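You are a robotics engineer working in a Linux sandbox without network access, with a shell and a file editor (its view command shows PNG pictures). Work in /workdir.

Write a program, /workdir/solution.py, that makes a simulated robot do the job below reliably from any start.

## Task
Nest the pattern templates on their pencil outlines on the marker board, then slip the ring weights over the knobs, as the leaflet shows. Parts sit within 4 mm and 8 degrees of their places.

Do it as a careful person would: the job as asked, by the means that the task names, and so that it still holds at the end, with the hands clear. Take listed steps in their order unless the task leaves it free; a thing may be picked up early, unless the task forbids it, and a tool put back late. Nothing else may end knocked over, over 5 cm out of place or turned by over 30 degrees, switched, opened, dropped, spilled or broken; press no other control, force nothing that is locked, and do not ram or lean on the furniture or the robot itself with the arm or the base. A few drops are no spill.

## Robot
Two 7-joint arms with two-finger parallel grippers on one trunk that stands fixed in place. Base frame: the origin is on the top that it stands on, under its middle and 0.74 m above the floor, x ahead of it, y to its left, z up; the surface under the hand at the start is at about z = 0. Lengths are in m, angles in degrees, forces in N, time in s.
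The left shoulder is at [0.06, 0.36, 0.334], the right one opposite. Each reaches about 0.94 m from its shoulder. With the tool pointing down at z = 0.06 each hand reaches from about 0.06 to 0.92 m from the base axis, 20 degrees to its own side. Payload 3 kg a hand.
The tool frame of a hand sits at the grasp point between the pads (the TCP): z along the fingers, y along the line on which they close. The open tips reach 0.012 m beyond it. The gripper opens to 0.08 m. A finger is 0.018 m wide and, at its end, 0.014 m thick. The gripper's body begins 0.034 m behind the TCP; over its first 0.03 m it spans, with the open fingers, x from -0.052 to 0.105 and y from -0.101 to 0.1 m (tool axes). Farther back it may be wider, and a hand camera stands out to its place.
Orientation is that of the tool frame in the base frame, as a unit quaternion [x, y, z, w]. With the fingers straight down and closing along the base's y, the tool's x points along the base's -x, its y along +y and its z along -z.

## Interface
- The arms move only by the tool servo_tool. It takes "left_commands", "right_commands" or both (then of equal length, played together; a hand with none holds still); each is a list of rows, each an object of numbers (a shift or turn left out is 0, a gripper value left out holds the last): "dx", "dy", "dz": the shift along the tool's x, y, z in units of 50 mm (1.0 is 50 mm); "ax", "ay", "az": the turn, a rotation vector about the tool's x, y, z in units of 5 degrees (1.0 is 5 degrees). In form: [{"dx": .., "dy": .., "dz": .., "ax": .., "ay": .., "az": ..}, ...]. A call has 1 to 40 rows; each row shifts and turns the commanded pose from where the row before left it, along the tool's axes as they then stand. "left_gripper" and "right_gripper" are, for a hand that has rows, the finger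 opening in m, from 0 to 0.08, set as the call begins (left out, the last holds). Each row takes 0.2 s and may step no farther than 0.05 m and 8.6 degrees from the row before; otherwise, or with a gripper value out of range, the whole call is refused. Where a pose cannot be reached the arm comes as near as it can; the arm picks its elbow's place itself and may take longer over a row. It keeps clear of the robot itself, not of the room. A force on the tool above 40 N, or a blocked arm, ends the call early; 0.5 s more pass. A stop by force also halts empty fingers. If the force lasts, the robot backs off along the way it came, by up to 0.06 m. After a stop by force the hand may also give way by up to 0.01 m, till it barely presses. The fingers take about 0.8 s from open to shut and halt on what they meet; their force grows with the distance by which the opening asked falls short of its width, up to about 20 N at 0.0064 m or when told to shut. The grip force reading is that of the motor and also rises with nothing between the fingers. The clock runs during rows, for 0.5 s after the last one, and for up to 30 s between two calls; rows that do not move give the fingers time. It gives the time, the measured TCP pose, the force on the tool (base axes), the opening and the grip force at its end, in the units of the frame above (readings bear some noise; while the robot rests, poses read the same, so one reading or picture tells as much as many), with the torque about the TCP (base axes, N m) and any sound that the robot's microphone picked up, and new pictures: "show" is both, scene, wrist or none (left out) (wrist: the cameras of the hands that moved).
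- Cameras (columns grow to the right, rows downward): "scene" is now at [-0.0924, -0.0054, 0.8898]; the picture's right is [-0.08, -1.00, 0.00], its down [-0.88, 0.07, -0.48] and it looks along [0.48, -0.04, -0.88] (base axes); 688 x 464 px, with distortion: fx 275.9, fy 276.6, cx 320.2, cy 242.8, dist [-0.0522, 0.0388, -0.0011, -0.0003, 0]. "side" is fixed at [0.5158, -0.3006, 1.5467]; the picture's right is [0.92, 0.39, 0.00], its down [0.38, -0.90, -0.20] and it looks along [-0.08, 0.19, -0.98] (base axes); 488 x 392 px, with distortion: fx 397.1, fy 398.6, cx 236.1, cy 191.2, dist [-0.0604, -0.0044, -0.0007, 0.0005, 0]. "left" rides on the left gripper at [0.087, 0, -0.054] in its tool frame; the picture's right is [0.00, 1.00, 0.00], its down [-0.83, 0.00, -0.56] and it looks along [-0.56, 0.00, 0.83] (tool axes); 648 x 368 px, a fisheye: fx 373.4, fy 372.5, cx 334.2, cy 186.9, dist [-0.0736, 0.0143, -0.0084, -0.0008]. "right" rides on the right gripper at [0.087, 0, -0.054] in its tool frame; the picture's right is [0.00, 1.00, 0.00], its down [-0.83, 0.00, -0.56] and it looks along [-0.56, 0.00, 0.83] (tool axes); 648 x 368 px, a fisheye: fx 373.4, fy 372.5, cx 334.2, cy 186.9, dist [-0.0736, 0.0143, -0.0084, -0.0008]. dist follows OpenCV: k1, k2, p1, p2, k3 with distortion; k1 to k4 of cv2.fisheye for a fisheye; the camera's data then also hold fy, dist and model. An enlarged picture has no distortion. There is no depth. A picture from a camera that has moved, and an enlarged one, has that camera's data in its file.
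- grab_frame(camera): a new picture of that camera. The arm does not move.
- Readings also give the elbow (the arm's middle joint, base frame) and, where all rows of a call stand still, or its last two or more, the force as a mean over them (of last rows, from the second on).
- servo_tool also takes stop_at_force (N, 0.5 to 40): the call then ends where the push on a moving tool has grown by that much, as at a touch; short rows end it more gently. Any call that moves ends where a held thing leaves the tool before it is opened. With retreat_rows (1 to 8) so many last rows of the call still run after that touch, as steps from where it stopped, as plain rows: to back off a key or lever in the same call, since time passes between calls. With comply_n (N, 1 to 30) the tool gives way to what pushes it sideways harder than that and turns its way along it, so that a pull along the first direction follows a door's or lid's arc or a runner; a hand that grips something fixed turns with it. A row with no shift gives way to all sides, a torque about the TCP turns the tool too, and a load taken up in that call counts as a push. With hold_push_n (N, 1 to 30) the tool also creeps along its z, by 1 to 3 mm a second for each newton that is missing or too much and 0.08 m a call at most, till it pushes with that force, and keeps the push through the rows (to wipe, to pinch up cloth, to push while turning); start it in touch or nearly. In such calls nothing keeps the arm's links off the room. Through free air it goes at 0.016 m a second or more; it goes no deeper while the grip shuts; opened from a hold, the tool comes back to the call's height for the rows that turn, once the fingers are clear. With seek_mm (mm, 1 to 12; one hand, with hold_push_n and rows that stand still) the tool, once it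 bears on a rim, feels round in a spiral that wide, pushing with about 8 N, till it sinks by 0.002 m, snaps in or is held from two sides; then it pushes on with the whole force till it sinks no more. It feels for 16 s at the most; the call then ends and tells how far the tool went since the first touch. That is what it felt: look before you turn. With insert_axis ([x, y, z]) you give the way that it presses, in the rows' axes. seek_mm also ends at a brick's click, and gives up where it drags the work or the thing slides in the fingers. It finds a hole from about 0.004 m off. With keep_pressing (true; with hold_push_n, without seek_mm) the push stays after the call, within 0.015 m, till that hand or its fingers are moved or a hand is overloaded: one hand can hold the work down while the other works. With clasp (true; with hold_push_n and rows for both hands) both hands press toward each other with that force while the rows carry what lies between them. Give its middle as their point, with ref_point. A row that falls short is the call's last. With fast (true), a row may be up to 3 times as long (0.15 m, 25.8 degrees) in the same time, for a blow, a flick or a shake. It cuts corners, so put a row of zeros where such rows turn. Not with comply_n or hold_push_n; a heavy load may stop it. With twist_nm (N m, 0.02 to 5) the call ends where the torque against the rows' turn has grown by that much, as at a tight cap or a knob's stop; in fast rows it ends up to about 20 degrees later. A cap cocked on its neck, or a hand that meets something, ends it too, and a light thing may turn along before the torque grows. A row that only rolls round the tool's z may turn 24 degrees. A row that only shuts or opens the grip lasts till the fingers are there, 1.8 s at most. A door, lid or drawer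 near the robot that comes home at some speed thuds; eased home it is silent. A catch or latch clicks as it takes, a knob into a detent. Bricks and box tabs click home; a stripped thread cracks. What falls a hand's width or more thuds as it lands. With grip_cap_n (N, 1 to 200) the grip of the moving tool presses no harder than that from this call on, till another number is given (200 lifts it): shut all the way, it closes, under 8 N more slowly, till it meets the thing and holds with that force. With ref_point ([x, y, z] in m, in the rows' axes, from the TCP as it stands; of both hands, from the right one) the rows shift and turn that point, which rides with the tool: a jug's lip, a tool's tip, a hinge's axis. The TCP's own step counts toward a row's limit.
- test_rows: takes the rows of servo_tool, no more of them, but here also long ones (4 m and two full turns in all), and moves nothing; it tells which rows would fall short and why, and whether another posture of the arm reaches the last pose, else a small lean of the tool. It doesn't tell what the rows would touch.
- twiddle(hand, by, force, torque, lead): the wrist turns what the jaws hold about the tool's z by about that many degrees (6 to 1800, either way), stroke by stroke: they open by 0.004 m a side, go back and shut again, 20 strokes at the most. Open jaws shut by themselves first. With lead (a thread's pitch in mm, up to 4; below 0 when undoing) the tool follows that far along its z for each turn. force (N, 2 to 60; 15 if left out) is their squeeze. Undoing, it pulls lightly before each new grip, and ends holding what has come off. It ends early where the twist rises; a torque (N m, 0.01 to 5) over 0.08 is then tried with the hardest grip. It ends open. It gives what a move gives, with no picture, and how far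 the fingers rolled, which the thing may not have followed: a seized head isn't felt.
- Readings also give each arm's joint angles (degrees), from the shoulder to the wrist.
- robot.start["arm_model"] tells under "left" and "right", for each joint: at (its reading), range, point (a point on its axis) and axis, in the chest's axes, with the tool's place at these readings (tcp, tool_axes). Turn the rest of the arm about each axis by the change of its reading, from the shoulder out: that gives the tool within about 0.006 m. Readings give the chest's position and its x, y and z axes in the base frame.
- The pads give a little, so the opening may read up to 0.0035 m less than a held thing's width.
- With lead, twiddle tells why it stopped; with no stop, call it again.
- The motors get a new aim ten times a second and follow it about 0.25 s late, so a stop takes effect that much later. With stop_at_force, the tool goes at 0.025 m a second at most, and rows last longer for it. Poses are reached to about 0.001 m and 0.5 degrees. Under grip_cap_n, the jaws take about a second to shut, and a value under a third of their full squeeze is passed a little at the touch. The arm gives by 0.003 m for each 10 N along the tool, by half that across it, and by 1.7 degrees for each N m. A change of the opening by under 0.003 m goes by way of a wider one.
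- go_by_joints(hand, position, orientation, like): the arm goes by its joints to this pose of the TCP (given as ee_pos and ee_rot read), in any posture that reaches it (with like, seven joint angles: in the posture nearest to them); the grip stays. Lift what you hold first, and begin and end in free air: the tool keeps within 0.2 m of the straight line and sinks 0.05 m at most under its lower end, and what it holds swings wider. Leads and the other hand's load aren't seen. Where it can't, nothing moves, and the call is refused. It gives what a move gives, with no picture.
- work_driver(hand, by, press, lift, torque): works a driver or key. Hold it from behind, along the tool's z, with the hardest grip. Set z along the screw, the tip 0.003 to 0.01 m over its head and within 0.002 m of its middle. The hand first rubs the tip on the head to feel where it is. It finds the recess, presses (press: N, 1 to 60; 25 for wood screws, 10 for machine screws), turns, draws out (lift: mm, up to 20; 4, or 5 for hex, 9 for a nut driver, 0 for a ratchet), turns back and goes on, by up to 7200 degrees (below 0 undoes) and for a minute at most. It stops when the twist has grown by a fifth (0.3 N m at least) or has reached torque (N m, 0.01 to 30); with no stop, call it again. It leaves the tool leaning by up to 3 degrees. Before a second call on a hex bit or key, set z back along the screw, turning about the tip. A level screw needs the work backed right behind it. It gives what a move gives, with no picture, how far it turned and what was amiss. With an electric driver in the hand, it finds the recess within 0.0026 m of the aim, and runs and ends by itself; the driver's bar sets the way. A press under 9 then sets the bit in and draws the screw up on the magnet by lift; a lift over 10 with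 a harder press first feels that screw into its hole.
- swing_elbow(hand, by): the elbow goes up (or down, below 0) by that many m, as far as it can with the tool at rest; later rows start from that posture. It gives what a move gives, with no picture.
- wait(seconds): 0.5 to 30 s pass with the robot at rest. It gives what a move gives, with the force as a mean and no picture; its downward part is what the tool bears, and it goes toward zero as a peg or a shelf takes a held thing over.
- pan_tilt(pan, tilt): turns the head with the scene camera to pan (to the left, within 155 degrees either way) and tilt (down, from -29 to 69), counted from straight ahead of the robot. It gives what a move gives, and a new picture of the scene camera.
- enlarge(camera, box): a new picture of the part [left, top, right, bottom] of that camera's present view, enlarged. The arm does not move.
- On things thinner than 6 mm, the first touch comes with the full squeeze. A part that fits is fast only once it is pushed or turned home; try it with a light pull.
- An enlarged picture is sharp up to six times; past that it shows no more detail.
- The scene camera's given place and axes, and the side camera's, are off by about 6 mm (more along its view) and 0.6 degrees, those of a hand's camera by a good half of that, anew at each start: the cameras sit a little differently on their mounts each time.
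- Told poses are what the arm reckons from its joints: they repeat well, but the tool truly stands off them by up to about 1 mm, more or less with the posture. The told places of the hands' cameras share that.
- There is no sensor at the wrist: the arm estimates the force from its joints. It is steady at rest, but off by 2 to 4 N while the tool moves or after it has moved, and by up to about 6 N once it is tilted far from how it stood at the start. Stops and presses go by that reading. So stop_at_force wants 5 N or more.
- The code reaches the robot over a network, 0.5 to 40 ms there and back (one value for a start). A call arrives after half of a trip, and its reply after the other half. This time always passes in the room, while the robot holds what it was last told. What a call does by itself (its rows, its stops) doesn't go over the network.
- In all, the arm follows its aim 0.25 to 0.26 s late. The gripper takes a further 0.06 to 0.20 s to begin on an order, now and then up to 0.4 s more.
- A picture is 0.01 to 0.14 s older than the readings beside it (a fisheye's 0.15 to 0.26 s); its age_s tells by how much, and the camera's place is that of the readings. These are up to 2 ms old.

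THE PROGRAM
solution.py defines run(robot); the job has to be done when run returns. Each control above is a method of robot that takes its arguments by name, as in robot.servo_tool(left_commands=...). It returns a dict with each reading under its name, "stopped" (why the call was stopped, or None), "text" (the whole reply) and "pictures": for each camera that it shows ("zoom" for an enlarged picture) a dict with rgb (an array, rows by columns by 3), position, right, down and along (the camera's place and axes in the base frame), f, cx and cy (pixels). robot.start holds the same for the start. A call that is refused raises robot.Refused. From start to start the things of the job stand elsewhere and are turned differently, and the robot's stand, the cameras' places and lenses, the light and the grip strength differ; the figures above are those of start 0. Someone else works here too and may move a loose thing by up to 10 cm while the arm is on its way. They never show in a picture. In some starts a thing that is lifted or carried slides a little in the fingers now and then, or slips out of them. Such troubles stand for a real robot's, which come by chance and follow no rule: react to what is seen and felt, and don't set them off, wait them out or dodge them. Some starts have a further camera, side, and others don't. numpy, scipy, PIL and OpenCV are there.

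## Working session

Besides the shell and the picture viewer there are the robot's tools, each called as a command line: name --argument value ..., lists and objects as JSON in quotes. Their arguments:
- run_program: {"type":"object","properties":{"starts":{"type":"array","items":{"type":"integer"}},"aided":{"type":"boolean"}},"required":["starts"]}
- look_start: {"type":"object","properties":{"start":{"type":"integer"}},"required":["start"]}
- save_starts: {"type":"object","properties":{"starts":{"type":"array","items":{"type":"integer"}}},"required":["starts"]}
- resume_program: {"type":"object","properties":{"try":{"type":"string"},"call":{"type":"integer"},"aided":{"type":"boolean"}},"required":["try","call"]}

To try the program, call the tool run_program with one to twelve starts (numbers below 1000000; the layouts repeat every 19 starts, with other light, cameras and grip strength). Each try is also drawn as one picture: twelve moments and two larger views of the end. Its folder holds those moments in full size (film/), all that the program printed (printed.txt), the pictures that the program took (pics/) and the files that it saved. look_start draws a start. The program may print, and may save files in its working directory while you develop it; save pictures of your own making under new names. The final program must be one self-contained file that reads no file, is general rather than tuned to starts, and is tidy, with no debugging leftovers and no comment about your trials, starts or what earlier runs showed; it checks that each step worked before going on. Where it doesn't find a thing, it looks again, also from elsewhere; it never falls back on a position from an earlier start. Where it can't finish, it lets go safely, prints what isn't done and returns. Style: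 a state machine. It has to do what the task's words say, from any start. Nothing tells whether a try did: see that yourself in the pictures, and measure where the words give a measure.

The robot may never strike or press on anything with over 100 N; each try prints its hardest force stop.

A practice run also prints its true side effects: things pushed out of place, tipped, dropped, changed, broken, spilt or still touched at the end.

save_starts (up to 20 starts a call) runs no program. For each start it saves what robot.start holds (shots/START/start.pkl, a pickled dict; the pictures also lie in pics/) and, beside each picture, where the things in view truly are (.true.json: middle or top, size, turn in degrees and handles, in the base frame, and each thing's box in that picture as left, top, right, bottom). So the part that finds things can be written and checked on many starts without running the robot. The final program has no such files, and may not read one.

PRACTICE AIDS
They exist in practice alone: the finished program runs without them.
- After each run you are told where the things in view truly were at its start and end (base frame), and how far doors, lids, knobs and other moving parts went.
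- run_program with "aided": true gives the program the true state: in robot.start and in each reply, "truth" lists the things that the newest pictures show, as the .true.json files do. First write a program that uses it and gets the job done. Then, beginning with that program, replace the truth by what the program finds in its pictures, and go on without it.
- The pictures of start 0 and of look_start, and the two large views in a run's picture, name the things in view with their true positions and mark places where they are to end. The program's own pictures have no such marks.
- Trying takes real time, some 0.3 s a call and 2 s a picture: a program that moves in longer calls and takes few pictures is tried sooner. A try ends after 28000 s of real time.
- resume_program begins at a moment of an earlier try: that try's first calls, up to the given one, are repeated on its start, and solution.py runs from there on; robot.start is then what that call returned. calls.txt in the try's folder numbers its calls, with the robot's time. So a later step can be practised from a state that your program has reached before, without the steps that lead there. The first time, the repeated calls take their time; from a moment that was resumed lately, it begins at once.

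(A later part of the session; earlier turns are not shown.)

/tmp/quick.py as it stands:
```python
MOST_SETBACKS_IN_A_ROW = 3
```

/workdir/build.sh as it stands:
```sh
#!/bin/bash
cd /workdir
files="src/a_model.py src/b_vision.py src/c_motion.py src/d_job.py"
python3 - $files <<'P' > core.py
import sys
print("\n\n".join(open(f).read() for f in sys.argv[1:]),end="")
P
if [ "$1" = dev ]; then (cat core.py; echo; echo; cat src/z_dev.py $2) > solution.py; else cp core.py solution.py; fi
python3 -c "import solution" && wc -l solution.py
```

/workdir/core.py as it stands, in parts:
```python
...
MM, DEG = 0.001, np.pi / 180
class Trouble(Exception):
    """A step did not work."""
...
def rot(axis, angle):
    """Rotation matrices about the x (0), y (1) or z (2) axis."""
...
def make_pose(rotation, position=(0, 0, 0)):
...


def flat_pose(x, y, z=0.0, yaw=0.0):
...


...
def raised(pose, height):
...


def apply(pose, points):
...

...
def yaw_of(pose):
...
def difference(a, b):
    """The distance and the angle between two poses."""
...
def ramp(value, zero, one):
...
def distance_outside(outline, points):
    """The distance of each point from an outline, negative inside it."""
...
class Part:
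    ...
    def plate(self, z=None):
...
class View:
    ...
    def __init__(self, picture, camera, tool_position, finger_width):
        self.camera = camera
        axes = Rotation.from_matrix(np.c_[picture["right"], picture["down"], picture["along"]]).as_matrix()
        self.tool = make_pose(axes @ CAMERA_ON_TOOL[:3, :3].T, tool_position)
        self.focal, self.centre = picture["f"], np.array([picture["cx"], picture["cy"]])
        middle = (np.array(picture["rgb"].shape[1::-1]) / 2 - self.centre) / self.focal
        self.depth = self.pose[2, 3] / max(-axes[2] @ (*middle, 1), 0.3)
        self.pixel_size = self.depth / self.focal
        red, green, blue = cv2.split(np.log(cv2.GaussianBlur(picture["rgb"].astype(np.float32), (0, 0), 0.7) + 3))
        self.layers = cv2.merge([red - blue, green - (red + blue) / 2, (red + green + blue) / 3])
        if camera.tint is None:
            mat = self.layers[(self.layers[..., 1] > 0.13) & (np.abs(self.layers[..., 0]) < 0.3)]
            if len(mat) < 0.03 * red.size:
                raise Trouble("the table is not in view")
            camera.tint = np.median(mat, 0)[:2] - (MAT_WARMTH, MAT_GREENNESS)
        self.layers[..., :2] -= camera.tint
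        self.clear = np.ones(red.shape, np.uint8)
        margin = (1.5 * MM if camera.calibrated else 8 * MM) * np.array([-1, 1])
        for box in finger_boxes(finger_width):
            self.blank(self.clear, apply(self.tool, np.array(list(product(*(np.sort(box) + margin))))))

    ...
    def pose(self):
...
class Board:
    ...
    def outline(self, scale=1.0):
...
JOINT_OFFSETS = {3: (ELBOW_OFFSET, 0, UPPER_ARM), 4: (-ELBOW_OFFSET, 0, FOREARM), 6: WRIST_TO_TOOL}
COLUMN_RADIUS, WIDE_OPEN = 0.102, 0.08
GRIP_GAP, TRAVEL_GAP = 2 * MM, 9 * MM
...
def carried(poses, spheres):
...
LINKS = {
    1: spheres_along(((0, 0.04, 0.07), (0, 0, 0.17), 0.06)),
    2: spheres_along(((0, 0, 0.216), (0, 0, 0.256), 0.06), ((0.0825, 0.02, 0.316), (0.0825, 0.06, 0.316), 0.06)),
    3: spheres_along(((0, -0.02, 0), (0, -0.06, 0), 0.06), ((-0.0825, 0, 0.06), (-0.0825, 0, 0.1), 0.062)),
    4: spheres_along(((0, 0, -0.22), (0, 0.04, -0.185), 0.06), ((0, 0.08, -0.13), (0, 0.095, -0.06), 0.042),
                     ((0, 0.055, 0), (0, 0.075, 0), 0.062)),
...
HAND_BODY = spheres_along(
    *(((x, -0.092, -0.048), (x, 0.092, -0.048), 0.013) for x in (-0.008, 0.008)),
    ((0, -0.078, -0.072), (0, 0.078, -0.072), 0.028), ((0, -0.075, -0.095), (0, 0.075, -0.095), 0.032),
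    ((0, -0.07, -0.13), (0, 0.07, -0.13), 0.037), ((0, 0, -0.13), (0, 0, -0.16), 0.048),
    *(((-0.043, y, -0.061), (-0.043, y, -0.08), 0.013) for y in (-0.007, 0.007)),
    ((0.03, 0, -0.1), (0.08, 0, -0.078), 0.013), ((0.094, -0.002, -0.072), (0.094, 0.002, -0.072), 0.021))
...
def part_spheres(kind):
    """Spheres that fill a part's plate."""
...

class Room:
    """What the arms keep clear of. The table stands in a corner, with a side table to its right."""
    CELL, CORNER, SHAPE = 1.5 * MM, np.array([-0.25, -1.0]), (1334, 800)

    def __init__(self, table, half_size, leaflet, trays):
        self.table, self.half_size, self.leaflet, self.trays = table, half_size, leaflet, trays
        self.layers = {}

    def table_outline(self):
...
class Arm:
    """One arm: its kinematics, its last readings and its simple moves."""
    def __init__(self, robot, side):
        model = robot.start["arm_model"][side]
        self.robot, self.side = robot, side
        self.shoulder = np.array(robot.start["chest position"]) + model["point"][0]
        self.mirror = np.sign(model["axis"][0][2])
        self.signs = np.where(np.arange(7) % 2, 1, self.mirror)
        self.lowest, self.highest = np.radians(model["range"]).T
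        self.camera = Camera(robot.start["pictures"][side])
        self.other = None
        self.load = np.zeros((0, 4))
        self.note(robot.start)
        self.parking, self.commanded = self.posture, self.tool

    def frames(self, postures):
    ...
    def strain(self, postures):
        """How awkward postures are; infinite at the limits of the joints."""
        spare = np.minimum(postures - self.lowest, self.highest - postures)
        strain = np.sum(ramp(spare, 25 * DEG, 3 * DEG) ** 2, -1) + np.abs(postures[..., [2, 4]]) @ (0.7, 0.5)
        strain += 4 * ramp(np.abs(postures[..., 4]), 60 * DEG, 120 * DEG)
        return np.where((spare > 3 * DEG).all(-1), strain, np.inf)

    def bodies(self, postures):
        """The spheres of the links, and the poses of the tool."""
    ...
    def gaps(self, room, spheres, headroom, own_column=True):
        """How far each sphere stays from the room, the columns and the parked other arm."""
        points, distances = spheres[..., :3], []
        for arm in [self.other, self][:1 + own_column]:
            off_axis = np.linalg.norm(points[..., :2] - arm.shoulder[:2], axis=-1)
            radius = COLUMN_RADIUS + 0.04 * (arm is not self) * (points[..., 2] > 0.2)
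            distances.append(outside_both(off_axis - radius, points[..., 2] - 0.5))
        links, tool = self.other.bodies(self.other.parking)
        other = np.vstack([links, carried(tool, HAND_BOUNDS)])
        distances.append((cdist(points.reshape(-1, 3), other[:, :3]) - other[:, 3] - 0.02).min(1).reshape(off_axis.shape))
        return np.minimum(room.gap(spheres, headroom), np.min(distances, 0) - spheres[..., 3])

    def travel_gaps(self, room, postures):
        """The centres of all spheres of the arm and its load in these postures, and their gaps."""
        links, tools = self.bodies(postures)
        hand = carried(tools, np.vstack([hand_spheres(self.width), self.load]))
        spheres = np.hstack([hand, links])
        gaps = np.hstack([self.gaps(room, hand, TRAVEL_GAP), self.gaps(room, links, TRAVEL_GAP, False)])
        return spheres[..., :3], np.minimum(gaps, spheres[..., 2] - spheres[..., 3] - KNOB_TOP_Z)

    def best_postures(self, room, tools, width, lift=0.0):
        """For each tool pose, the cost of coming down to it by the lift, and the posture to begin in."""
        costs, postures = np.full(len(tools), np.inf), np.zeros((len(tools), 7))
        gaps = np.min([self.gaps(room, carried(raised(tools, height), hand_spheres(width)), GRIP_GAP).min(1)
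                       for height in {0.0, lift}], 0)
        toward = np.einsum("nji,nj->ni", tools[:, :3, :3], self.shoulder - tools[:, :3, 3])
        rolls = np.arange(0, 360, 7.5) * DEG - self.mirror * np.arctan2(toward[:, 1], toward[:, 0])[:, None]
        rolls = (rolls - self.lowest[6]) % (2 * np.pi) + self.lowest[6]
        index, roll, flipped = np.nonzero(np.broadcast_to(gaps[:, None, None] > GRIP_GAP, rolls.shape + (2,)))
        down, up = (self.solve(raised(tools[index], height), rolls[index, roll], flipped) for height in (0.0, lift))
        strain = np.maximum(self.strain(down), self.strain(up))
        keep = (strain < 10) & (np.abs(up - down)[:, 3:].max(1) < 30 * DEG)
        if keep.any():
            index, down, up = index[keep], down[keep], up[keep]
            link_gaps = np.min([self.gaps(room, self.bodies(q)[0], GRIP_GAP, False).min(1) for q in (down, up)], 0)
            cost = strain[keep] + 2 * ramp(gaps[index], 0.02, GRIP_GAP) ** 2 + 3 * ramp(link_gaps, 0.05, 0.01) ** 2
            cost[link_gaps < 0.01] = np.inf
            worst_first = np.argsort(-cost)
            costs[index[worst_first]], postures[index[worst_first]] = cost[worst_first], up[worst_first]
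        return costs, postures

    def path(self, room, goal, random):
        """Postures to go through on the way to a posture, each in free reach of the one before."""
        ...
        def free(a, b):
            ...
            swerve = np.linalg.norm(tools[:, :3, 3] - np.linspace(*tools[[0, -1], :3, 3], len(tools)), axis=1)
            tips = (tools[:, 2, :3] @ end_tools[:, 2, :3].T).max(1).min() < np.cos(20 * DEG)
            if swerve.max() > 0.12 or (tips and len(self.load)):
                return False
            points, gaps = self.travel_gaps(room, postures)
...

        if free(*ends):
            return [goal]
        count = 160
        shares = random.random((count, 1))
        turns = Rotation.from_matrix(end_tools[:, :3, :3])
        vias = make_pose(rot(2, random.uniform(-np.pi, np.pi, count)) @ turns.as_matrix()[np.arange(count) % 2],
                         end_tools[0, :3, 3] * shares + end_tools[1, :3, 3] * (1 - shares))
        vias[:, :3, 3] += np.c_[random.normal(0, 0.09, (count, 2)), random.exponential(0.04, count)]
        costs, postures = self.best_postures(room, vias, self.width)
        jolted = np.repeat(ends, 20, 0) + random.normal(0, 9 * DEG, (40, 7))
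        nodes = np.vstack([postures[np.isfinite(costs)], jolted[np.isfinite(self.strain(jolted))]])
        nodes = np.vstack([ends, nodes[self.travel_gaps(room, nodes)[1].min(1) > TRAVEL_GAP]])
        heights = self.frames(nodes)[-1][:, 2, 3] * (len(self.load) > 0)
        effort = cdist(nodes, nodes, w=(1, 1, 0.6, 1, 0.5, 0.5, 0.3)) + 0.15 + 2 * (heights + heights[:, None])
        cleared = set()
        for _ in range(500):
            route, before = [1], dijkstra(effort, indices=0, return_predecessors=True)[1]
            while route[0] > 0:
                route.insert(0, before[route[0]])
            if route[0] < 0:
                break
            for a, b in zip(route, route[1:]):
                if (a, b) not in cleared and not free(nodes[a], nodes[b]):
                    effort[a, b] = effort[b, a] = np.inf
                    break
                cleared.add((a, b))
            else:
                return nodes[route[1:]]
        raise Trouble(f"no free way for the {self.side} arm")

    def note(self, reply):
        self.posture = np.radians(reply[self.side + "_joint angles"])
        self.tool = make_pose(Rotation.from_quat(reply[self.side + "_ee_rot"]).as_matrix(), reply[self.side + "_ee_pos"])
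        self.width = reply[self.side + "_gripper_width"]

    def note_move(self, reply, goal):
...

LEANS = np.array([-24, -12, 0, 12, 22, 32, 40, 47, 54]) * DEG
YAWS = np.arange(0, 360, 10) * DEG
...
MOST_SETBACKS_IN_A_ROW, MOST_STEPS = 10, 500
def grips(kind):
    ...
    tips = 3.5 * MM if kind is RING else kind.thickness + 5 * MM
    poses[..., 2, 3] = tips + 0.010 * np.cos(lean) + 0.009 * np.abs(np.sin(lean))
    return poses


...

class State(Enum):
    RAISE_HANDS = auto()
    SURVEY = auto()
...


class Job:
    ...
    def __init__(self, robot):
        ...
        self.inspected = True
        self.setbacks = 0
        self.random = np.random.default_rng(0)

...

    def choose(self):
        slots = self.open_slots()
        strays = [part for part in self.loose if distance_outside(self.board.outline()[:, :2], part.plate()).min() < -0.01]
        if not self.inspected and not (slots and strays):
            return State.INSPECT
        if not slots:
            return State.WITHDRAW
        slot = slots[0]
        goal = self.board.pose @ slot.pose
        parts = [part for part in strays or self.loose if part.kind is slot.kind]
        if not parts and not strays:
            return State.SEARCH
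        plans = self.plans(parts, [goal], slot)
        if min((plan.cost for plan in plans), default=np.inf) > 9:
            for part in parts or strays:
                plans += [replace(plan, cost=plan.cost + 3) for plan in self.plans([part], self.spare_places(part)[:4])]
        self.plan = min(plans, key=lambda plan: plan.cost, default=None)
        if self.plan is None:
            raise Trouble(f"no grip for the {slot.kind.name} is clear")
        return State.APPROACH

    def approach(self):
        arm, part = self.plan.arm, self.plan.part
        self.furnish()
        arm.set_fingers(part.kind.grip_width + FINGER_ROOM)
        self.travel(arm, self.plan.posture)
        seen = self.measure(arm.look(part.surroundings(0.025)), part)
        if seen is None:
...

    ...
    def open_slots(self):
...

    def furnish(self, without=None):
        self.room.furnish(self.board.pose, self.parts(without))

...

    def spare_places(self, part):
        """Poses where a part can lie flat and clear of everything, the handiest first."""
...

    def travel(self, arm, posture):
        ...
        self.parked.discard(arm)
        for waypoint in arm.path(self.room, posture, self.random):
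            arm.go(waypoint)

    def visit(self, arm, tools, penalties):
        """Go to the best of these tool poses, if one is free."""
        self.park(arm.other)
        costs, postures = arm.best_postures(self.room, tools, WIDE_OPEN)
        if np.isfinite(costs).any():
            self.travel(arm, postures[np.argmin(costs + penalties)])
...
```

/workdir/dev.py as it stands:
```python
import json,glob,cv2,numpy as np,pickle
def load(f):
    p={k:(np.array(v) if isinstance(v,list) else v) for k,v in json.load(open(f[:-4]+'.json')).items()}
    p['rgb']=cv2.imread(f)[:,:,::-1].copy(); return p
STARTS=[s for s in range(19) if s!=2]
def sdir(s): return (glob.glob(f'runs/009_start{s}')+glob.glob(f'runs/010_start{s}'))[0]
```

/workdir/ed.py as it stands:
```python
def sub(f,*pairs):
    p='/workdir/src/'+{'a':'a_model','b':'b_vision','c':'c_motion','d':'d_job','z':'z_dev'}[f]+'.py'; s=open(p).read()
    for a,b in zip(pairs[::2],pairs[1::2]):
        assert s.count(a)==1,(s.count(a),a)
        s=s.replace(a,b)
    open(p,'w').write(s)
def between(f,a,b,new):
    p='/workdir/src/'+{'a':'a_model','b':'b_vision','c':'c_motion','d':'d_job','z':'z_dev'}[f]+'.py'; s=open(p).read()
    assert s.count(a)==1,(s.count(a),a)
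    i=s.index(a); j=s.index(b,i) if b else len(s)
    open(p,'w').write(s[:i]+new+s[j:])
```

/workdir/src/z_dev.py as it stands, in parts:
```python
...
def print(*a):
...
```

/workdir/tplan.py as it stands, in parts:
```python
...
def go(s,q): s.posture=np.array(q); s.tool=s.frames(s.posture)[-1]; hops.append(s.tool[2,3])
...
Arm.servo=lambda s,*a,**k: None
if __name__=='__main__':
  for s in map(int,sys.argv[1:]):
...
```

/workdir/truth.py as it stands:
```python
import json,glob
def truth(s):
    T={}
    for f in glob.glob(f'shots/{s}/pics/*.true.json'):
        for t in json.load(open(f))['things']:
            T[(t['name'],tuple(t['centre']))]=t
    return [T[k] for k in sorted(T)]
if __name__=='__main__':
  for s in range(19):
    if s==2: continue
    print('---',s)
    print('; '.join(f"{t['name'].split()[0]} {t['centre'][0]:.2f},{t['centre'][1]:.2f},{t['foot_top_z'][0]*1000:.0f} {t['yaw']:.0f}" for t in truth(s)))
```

View /tmp/a.png

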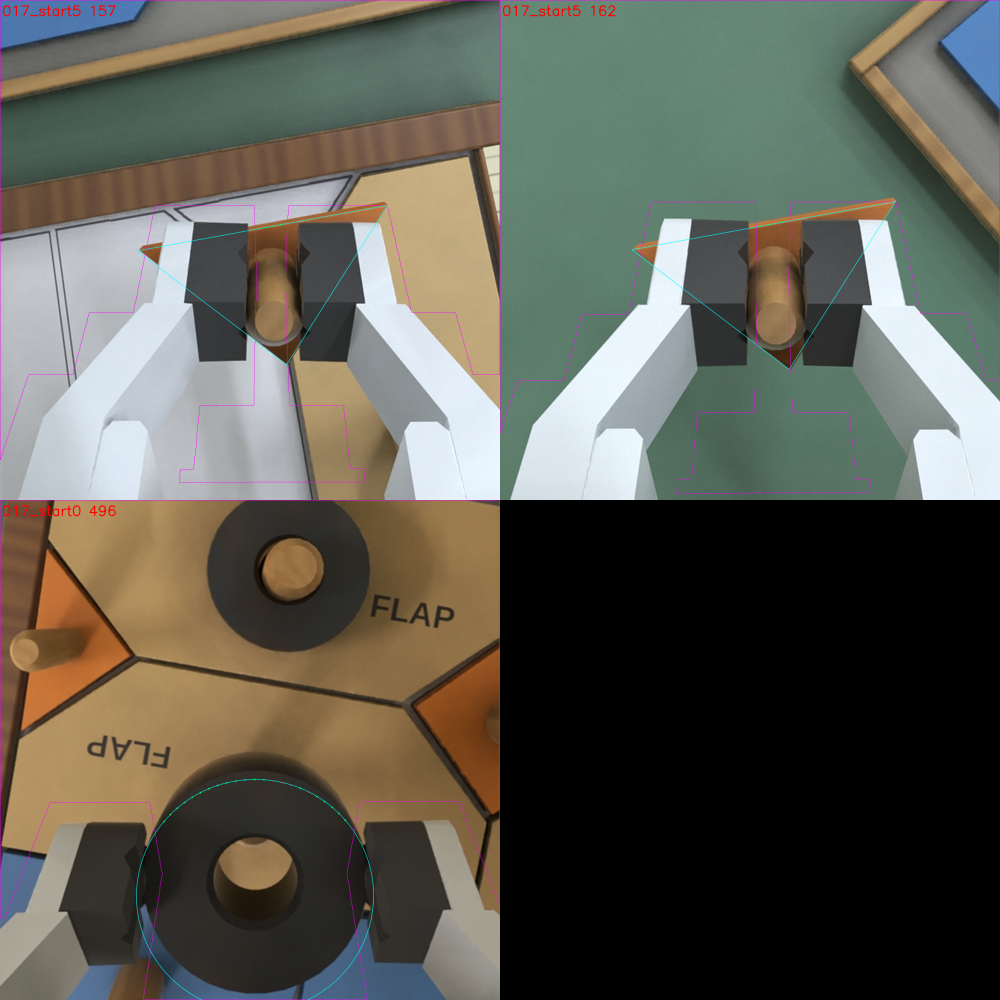

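```bash
cd /workdir && python3 - <<'E'
from ed import *
sub('b','margin = (1.5 * MM if camera.calibrated','margin = (0.4 * MM if camera.calibrated')
sub('c','COLUMN_RADIUS, WIDE_OPEN = 0.102, 0.08','''COLUMN_RADIUS, COLUMN_OFFSET = 0.096, np.array([5 * MM, -7.5 * MM])
SHOULDER_HUBS, HUB_RADIUS = np.array([(0, 0.07, 0), (0, -0.07, 0)]), 0.07
WIDE_OPEN = 0.08''',
'''        self.mirror = np.sign''','''        self.column = self.shoulder[:2] + COLUMN_OFFSET * (1, np.sign(self.shoulder[1]))
        self.mirror = np.sign''',
'''        self.load = np.zeros((0, 4))
''','''        self.load = np.zeros((0, 4))
        self.unreached = []
''',
'''        strain += 4 * ramp(np.abs(postures[..., 4]), 60 * DEG, 120 * DEG)
''','''        strain += 4 * ramp(np.abs(postures[..., 4]), 60 * DEG, 120 * DEG) + 4 * np.sin(postures[..., 1:3]).prod(-1) ** 2
        for posture in self.unreached:
            strain += 3 * ramp(np.linalg.norm(postures - posture, axis=-1), 45 * DEG, 0)
''',
'points[..., :2] - arm.shoulder[:2], axis=-1)','points[..., :2] - arm.column, axis=-1)',
'radius = COLUMN_RADIUS + 0.04 * (arm is not self) * (points[..., 2] > 0.2)','radius = COLUMN_RADIUS + (arm is not self) * np.where(points[..., 2] > 0.2, 0.05, 0.01)',
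'''    def travel_gaps(self''','''    def link_gaps(self, room, postures):
        """How far each sphere of the links stays from all things, the arm's own shoulder among them."""
        links, forearm = self.bodies(postures)[0], slice(-len(LINKS[4]) - len(LINKS[5]), None)
        gaps = self.gaps(room, links, TRAVEL_GAP, own_column=False)
        hubs = apply(self.frames(postures)[0], SHOULDER_HUBS)
        from_hubs = np.linalg.norm(links[:, forearm, None, :3] - hubs[:, None], axis=-1).min(-1)
        gaps[:, forearm] = np.minimum(gaps[:, forearm], from_hubs - links[:, forearm, 3] - HUB_RADIUS)
        return gaps

    def travel_gaps(self''',
'self.gaps(room, links, TRAVEL_GAP, False)])','self.link_gaps(room, postures)])',
'np.min([self.gaps(room, self.bodies(q)[0], GRIP_GAP, False).min(1) for q in (down, up)], 0)','np.min([self.link_gaps(room, end).min(1) for end in (down, up)], 0)')
sub('d','LEANS = np.array([-24, -12, 0, 12, 22, 32, 40, 47, 54]) * DEG','LEANS = np.array([-24, -12, 0, 12, 22, 32, 40, 47, 53, 57]) * DEG',
'''    poses[..., 2, 3] = tips + 0.010 * np.cos(lean) + 0.009 * np.abs(np.sin(lean))
''','''    poses[..., 2, 3] = tips + 0.010 * np.cos(lean) + 0.009 * np.abs(np.sin(lean))
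    poses[-1] = poses[-1] @ flat_pose(0, 0, -4.5 * MM)  # The flattest grip, for parts by a column, is by the very tips.
''',
'''        for waypoint in arm.path(self.room, posture, self.random):
            arm.go(waypoint)

    def visit''','''        try:
            for waypoint in arm.path(self.room, posture, self.random):
                arm.go(waypoint)
        except (Trouble, self.robot.Refused):
            arm.unreached = [posture] + arm.unreached[:3]
            raise

    def visit''',
'''class State(Enum)''','''def cheapest(plans):
    return min(plans, key=lambda plan: plan.cost, default=None)


class State(Enum)''')
between('d','    def choose(self):','    def approach','''    def choose(self):
        """Plan the next move: straight into a slot, by way of a spare place, or to clear a part out of the way."""
        slots, strays = self.open_slots(), [part for part in self.loose if self.astray(part)]
        if not self.inspected and not (slots and strays):
            return State.INSPECT
        if not slots:
            return State.WITHDRAW
        slot = slots[0]
        goal = self.board.pose @ slot.pose
        parts = [part for part in strays or self.loose if part.kind is slot.kind]
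        if not parts and not strays:
            return State.SEARCH
        plans = self.plans(parts, [goal], slot)
        if not plans or cheapest(plans).cost > 4.5:
            for detour in filter(None, map(self.plan_aside, parts)):
                plans += [replace(detour, cost=detour.cost + onward.cost + 1)
                          for onward in self.plans([Part(slot.kind, detour.goal)], [goal], slot)]
        ends = [goal] + [part.pose for part in parts]
        in_the_way = sorted((part for part in self.loose if part not in parts),
                            key=lambda part: min(difference(part.pose, end)[0] for end in ends))
        self.plan = cheapest(plans) or next(filter(None, map(self.plan_aside, strays + in_the_way[:2])), None)
        if self.plan is None or self.moves_aside > MOST_SETBACKS_IN_A_ROW:
            raise Trouble(f"no grip for the {slot.kind.name} is clear")
        self.moves_aside += self.plan.slot is None
        return State.APPROACH

''')
sub('d','''        self.setbacks = 0
        self.random''','''        self.setbacks = self.moves_aside = 0
        self.random''','''            self.setbacks = 0
''','''            self.setbacks = self.moves_aside = 0
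''','''    def furnish(self, without=None):
        self.room''','''    def astray(self, part):
        """Whether a loose part lies on the board or on another part."""
        beds = [other.plate() for other in self.loose if other.pose[2, 3] < part.pose[2, 3] - MM]
        points = carried(part.pose, part_spheres(part.kind))
        return any(distance_outside(bed[:, :2], points).min() < -3 * MM for bed in [self.board.outline(0.95), *beds])

    def furnish(self, without=None):
        self.room''','''    def spare_places(self''','''    def plan_aside(self, part):
        return cheapest(self.plans([part], self.spare_places(part)[:12]))

    def spare_places(self''')
E
./build.sh; cat > tp.sh <<'E'
#!/bin/bash
cd /workdir; (python3 tplan.py 0 3 5 7 9 11 13 15 17 > /tmp/tp1.txt 2>&1 &  python3 tplan.py 1 4 6 8 10 12 14 16 18 > /tmp/tp2.txt 2>&1; wait)
cat /tmp/tp1.txt /tmp/tp2.txt | sed -E 's/^(=== start [0-9]+).*/\1/; s/ +/ /g' | awk '/===|TROUBLE|rror|SPARE/ || ($0 ~ /cost ([5-9]|[1-9][0-9])\./)' | cut -c1-150
E
chmod +x tp.sh; time ./tp.sh
```

```text
1669 solution.py
=== start 0
TROUBLE no free way for the right arm [array([ 0.174, -0.426]), array([ 0.279, -0.419])]
=== start 3
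ring we l [0.111 0.216] cost 5.3 lean 47 slot [ 56 4 5 168 11 55 3] [ 62 39 -11 105 55 70 35] 2 [0.1 0.07] 8.5 0.4
=== start 5
pocket l [0.225 0.418] cost 6.1 lean 40 SPARE [0.33 0.492] [-38 0 12 169 12 51 3] [-35 14 7 146 0 60 3] 1 [0.08] 6.4 0.2
zip gua r [ 0.106 -0.229] cost 8.3 lean 53 SPARE [ 0.535 -0.333] [ 85 7 -20 166 10 61 -1] [ 36 29 -18 128 -50 58 -31] 3 [0.09 0.08] 6.6 0.5
=== start 7
pocket l [0.087 0.54 ] cost 5.1 lean 40 slot [-11 -1 -59 170 -24 51 -5] [ 54 13 -20 149 59 52 21] 1 [0.09 0.08] 6.8 0.2
=== start 9
pocket l [0.225 0.418] cost 5.7 lean 40 slot [-36 -1 10 169 12 51 3] [ 62 10 3 153 -59 47 -22] 1 [0.08 0.08] 7.0 0.3
=== start 11
pocket l [0.095 0.528] cost 5.8 lean 40 slot [-133 -1 56 169 0 51 -1] [ -4 5 49 164 35 47 16] 3 [0.1 0.08] 11.0 0.4
zip gua l [ 0.05 -0.115] cost 6.8 lean 32 slot [ 45 29 38 131 14 44 47] [ 53 8 -29 157 59 42 23] 1 [0.12 0.08] 6.6 0.4
=== start 13
vent gu r [ 0.119 -0.468] cost 5.8 lean 57 slot [-43 8 -14 165 0 64 -2] [ 24 22 -1 137 9 77 3] 2 [0.08] 5.8 0.3
ring we l [0.317 0.478] cost 6.7 lean 47 slot [ 52 14 -55 162 -50 43 -20] [ 59 40 -9 104 56 68 37] 2 [0.08 0.07] 5.8 0.3
=== start 15
vent gu r [ 0.267 -0.376] cost 4.4 lean 32 SPARE [ 0.429 -0.421] [ -8 -2 8 169 -12 45 -6] [-10 17 1 138 0 57 0] 2 [0.08] 12.2 0.2
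=== start 17
vent gu r [ 0.1 -0.244] cost 10.7 lean 57 SPARE [ 0.393 -0.523] [ 87 8 -22 166 10 64 -2] [ -3 26 -7 131 -31 74 -17] 2 [0.08 0.08] 6.4 0.3
TROUBLE no free way for the right arm [array([0.618, 0.187])]
ring we l [0.618 0.187] cost 8.9 lean 40 slot [ -7 33 27 121 108 10 36] [ 47 36 3 107 12 76 14] 3 [0.13 0.07] 5.4 1.0
=== start 1
=== start 4
vent gu r [ 0.104 -0.468] cost 8.2 lean 57 SPARE [ 0.573 -0.448] [-45 8 -17 167 -1 63 -3] [-23 42 0 101 38 85 26] 1 [0.09 0.08] 6.1 0.4
=== start 6
zip gua r [ 0.075 -0.234] cost 10.0 lean 57 SPARE [ 0.39 -0.205] [ 54 8 13 166 11 63 3] [ 38 29 -2 125 -19 81 -11] 3 [0.08 0.08] 7.6 0.4
=== start 8
=== start 10
=== start 12
sleeve r [ 0.171 -0.419] cost 7.7 lean 53 SPARE [ 0.409 -0.502] [-15 5 -1 169 -11 59 -2] [-24 30 5 121 -9 82 -2] 2 [0.08] 6.0 0.3
ring we l [0.281 0.465] cost 6.6 lean 47 SPARE [0.411 0.294] [ 17 7 -21 164 -49 51 -12] [ 10 25 1 129 0 73 0] 3 [0.07] 7.3 0.3
=== start 14
vent gu r [ 0.17 -0.298] cost 8.0 lean 57 slot [-20 8 28 167 12 62 6] [62 45 -4 94 0 98 -3] 2 [0.08] 12.3 0.2
vent gu r [ 0.139 -0.449] cost 10.9 lean 53 slot [ 7 12 -70 171 32 63 -8] [ 29 16 17 149 -42 68 -9] 2 [0.09 0.08] 5.7 0.4
pocket r [0.156 0.221] cost 5.6 lean -24 SPARE [0.393 0.241] [ 46 34 32 130 3 4 -50] [ 54 40 7 111 1 5 -12] 3 [0.08 0.07] 8.0 0.5
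=== start 16
diamond r [ 0.156 -0.246] cost 5.2 lean 47 slot [ 82 3 -38 169 11 56 0] [ 67 38 -5 105 0 84 -4] 3 [0.08] 5.6 0.3
=== start 18
pocket l [0.275 0.368] cost 5.0 lean 32 slot [ 51 -4 -44 171 -36 43 -9] [ 88 2 -47 164 60 39 21] 1 [0.09 0.08] 6.5 0.3
sleeve r [ 0.137 -0.233] cost 6.7 lean 47 SPARE [ 0.388 -0.203] [ 67 2 2 169 -11 56 -2] [ 49 22 -12 135 -21 66 -17] 2 [0.08] 7.1 0.2
real	5m28.678s
user	10m29.927s
sys	0m3.901s
```

```bash
cd /workdir && cat > tway.py <<'E'
import tplan,sys,pickle
from tplan import *
_p=Arm.path
def path(s,room,goal,rnd):
    try: return _p(s,room,goal,rnd)
    except Trouble:
        pts,g=s.travel_gaps(room,np.array([s.posture,goal]))
        print('FAIL',np.degrees(s.posture).round(),np.degrees(goal).round(),'load',len(s.load),[ (int(x.argmin()),round(x.min()*1000,1)) for x in g],len(HAND_BODY),g.shape,'leaflet',room.leaflet[:2,3],round(yaw_of(room.leaflet)/DEG),room.table_outline()[0])
        s.robot=s.other.robot=None; pickle.dump((s,room,goal),open(f'/tmp/way{sys.argv[1]}.pkl','wb')); sys.exit()
Arm.path=path
exec(open('tplan.py').read().split("if __name__=='__main__':")[1].replace('\n  ','\n'))
E
python3 tway.py 0 | tail -1 & python3 tway.py 17 | tail -1; wait; ls shots/17/pics; python3 - <<'E'
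from dev import *
import cv2
a=load(f'{sdir(17)}/pics/003_zoom.png')['rgb'][:,:,::-1]; b=load(f'{sdir(17)}/pics/004_zoom.png')['rgb'][:,:,::-1]
cv2.imwrite('/tmp/a.png',cv2.resize(np.hstack([b,a]),(1100,550),interpolation=cv2.INTER_AREA))
E
```

```text
FAIL [-34.  -2.   9. 170.  37.  42.  14.] [  53.   30.   -5.  139.   14.  -21. -180.] load 26 [(102, np.float64(14.2)), (102, np.float64(14.2))] 66 (2, 150) leaflet [0.538 0.006] 0 [0.758 0.624]
FAIL [-15. -26.  -0. 127.  -6. 100. -15.] [ 63.  72. -19.  50. -31.  68. -69.] load 0 [(65, np.float64(165.0)), (31, np.float64(4.8))] 66 (2, 124) leaflet [ 0.474 -0.097] 1 [0.699 0.527]
000_left.json
000_left.png
000_left.true.json
000_right.json
000_right.png
000_right.true.json
000_scene.json
000_scene.png
000_scene.true.json
000_side.json
000_side.png
000_side.true.json
```

View /tmp/a.png

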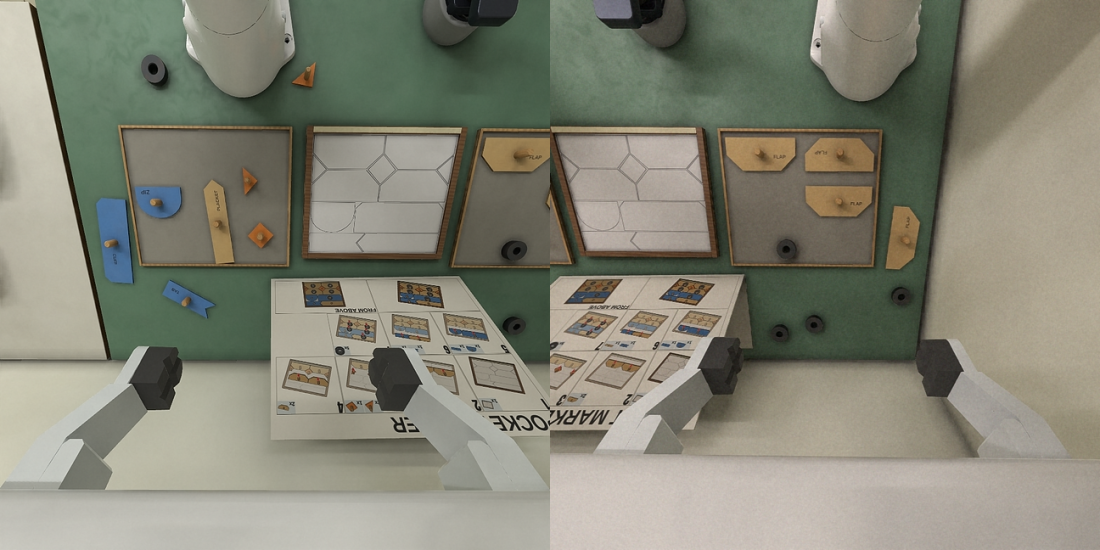

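```bash
cd /workdir && python3 - <<'E'
from ed import *
between('c','        if free(*ends):','    def note(self','''        if free(*ends):
            return [goal]
        nodes = np.vstack([ends, self.stopovers(room, ends, random)])
        heights = self.frames(nodes)[-1][:, 2, 3] * (len(self.load) > 0)
        effort = cdist(nodes, nodes, w=(1, 1, 0.6, 1, 0.5, 0.5, 0.3)) + 0.15 + 4 * (heights + heights[:, None])
        cleared = set()
        for _ in range(600):
            route, before = [1], dijkstra(effort, indices=0, return_predecessors=True)[1]
            while route[0] > 0:
                route.insert(0, before[route[0]])
            if route[0] < 0:
                break
            for a, b in zip(route, route[1:]):
                if (a, b) not in cleared and not free(nodes[a], nodes[b]):
                    effort[a, b] = effort[b, a] = np.inf
                    effort += 0.002 * effort ** 2  # The more legs are blocked, the more short ones are favoured.
                    effort /= effort[np.isfinite(effort)].max() / 8
                    break
                cleared.add((a, b))
            else:
                return nodes[route[1:]]
        raise Trouble(f"no free way for the {self.side} arm")

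    def stopovers(self, room, ends, random, count=200):
        """Free postures between two others, and close to each."""
        tools, shares = self.frames(ends)[-1], random.random((count, 1))
        turns = random.uniform(-np.pi, np.pi, count) * random.choice((0.25, 1), count)
        vias = make_pose(rot(2, turns) @ tools[np.arange(count) % 2, :3, :3], tools[0, :3, 3] * shares + tools[1, :3, 3] * (1 - shares))
        vias[:, :3, 3] += np.c_[random.normal(0, 0.09, (count, 2)), random.exponential(0.02 if len(self.load) else 0.05, count)]
        costs, postures = self.best_postures(room, vias, self.width)
        jolted = np.repeat(ends, 40, 0) + random.normal(0, 1, (80, 7)) * random.uniform(2, 10, (80, 1)) * DEG
        nodes = np.vstack([postures[np.isfinite(costs)], jolted[np.isfinite(self.strain(jolted))]])
        return nodes[self.travel_gaps(room, nodes)[1].min(1) > TRAVEL_GAP]

''')
sub('c','''        for posture in self.unreached:''','''        strain += 3 * ramp(postures[..., 5], 8 * DEG, -15 * DEG)
        for posture in self.unreached:''')
sub('c','''                    effort += 0.002 * effort ** 2  # The more legs are blocked, the more short ones are favoured.
                    effort /= effort[np.isfinite(effort)].max() / 8
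''','','''        for _ in range(600):
            route, before = [1], dijkstra(effort, indices=0''','''        for liking_for_short_legs in np.linspace(1, 5, 600):
            route, before = [1], dijkstra(effort ** liking_for_short_legs, indices=0''')
E
./build.sh; cat > tway2.py <<'E'
from core import *
import pickle,sys,time
np.set_printoptions(precision=2,suppress=True)
for n in sys.argv[1:]:
    s,room,goal=pickle.load(open(f'/tmp/way{n}.pkl','rb'))
    for seed in range(5):
        t=time.time()
        try: p=s.path(room,goal,np.random.default_rng(seed)); print(n,len(p),s.frames(np.array(p))[-1][:,2,3],round(time.time()-t,1))
        except Trouble: print(n,'fail',round(time.time()-t,1))
E
python3 tway2.py 0 & python3 tway2.py 17; wait
```

```text
1672 solution.py
0 6 [0.08 0.08 0.08 0.08 0.1  0.08] 0.8
0 5 [0.08 0.08 0.1  0.1  0.08] 0.5
0 4 [0.08 0.11 0.12 0.08] 0.6
0 5 [0.08 0.08 0.08 0.11 0.08] 0.9
0 7 [0.07 0.08 0.08 0.08 0.11 0.07 0.08] 0.9
17 fail 4.5
17 8 [0.44 0.39 0.39 0.3  0.13 0.09 0.11 0.07] 1.7
17 fail 4.9
17 4 [0.35 0.18 0.13 0.07] 0.9
17 8 [0.37 0.4  0.43 0.38 0.15 0.09 0.1  0.07] 1.0
```

```bash
cd /workdir && python3 - <<'E'
from ed import *
between('c','        nodes = np.vstack([ends, self.stopovers','    def stopovers','''        for _ in range(3):
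            nodes = np.vstack([ends, self.stopovers(room, ends, random)])
            heights = self.frames(nodes)[-1][:, 2, 3] * (len(self.load) > 0)
            effort = cdist(nodes, nodes, w=(1, 1, 0.6, 1, 0.5, 0.5, 0.3)) + 0.15 + 4 * (heights + heights[:, None])
            route = easiest_route(nodes, effort, free)
            if route is not None:
                return route
        raise Trouble(f"no free way for the {self.side} arm")

''')
sub('c','''class Room:''','''def easiest_route(nodes, effort, free):
    """The nodes that lead from the first to the second by free legs, or None."""
    cleared = set()
    for liking_for_short_legs in np.linspace(1, 5, 500):
        route, before = [1], dijkstra(effort ** liking_for_short_legs, indices=0, return_predecessors=True)[1]
        while route[0] > 0:
            route.insert(0, before[route[0]])
        if route[0] < 0:
            break
        for a, b in zip(route, route[1:]):
            if (a, b) not in cleared and not free(nodes[a], nodes[b]):
                effort[a, b] = effort[b, a] = np.inf
                break
            cleared.add((a, b))
        else:
            return nodes[route[1:]]
    return None


class Room:''','''        costs, postures = self.best_postures(room, vias, self.width)
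''','''        vias = np.vstack([vias] + [raised(tools, height) for height in (0.02, 0.07, 0.15, 0.25)])
        costs, postures = self.best_postures(room, vias, self.width)
''')
E
./build.sh;  python3 tway2.py 17; ./build.sh dev /tmp/quick.py
```

```text
1682 solution.py
17 6 [0.43 0.29 0.2  0.13 0.08 0.07] 5.4
17 8 [0.44 0.39 0.39 0.3  0.13 0.09 0.14 0.07] 1.6
17 5 [0.27 0.17 0.11 0.11 0.07] 6.7
17 5 [0.35 0.18 0.13 0.11 0.07] 0.8
17 8 [0.37 0.4  0.43 0.38 0.15 0.09 0.1  0.07] 0.9
1792 solution.py
```

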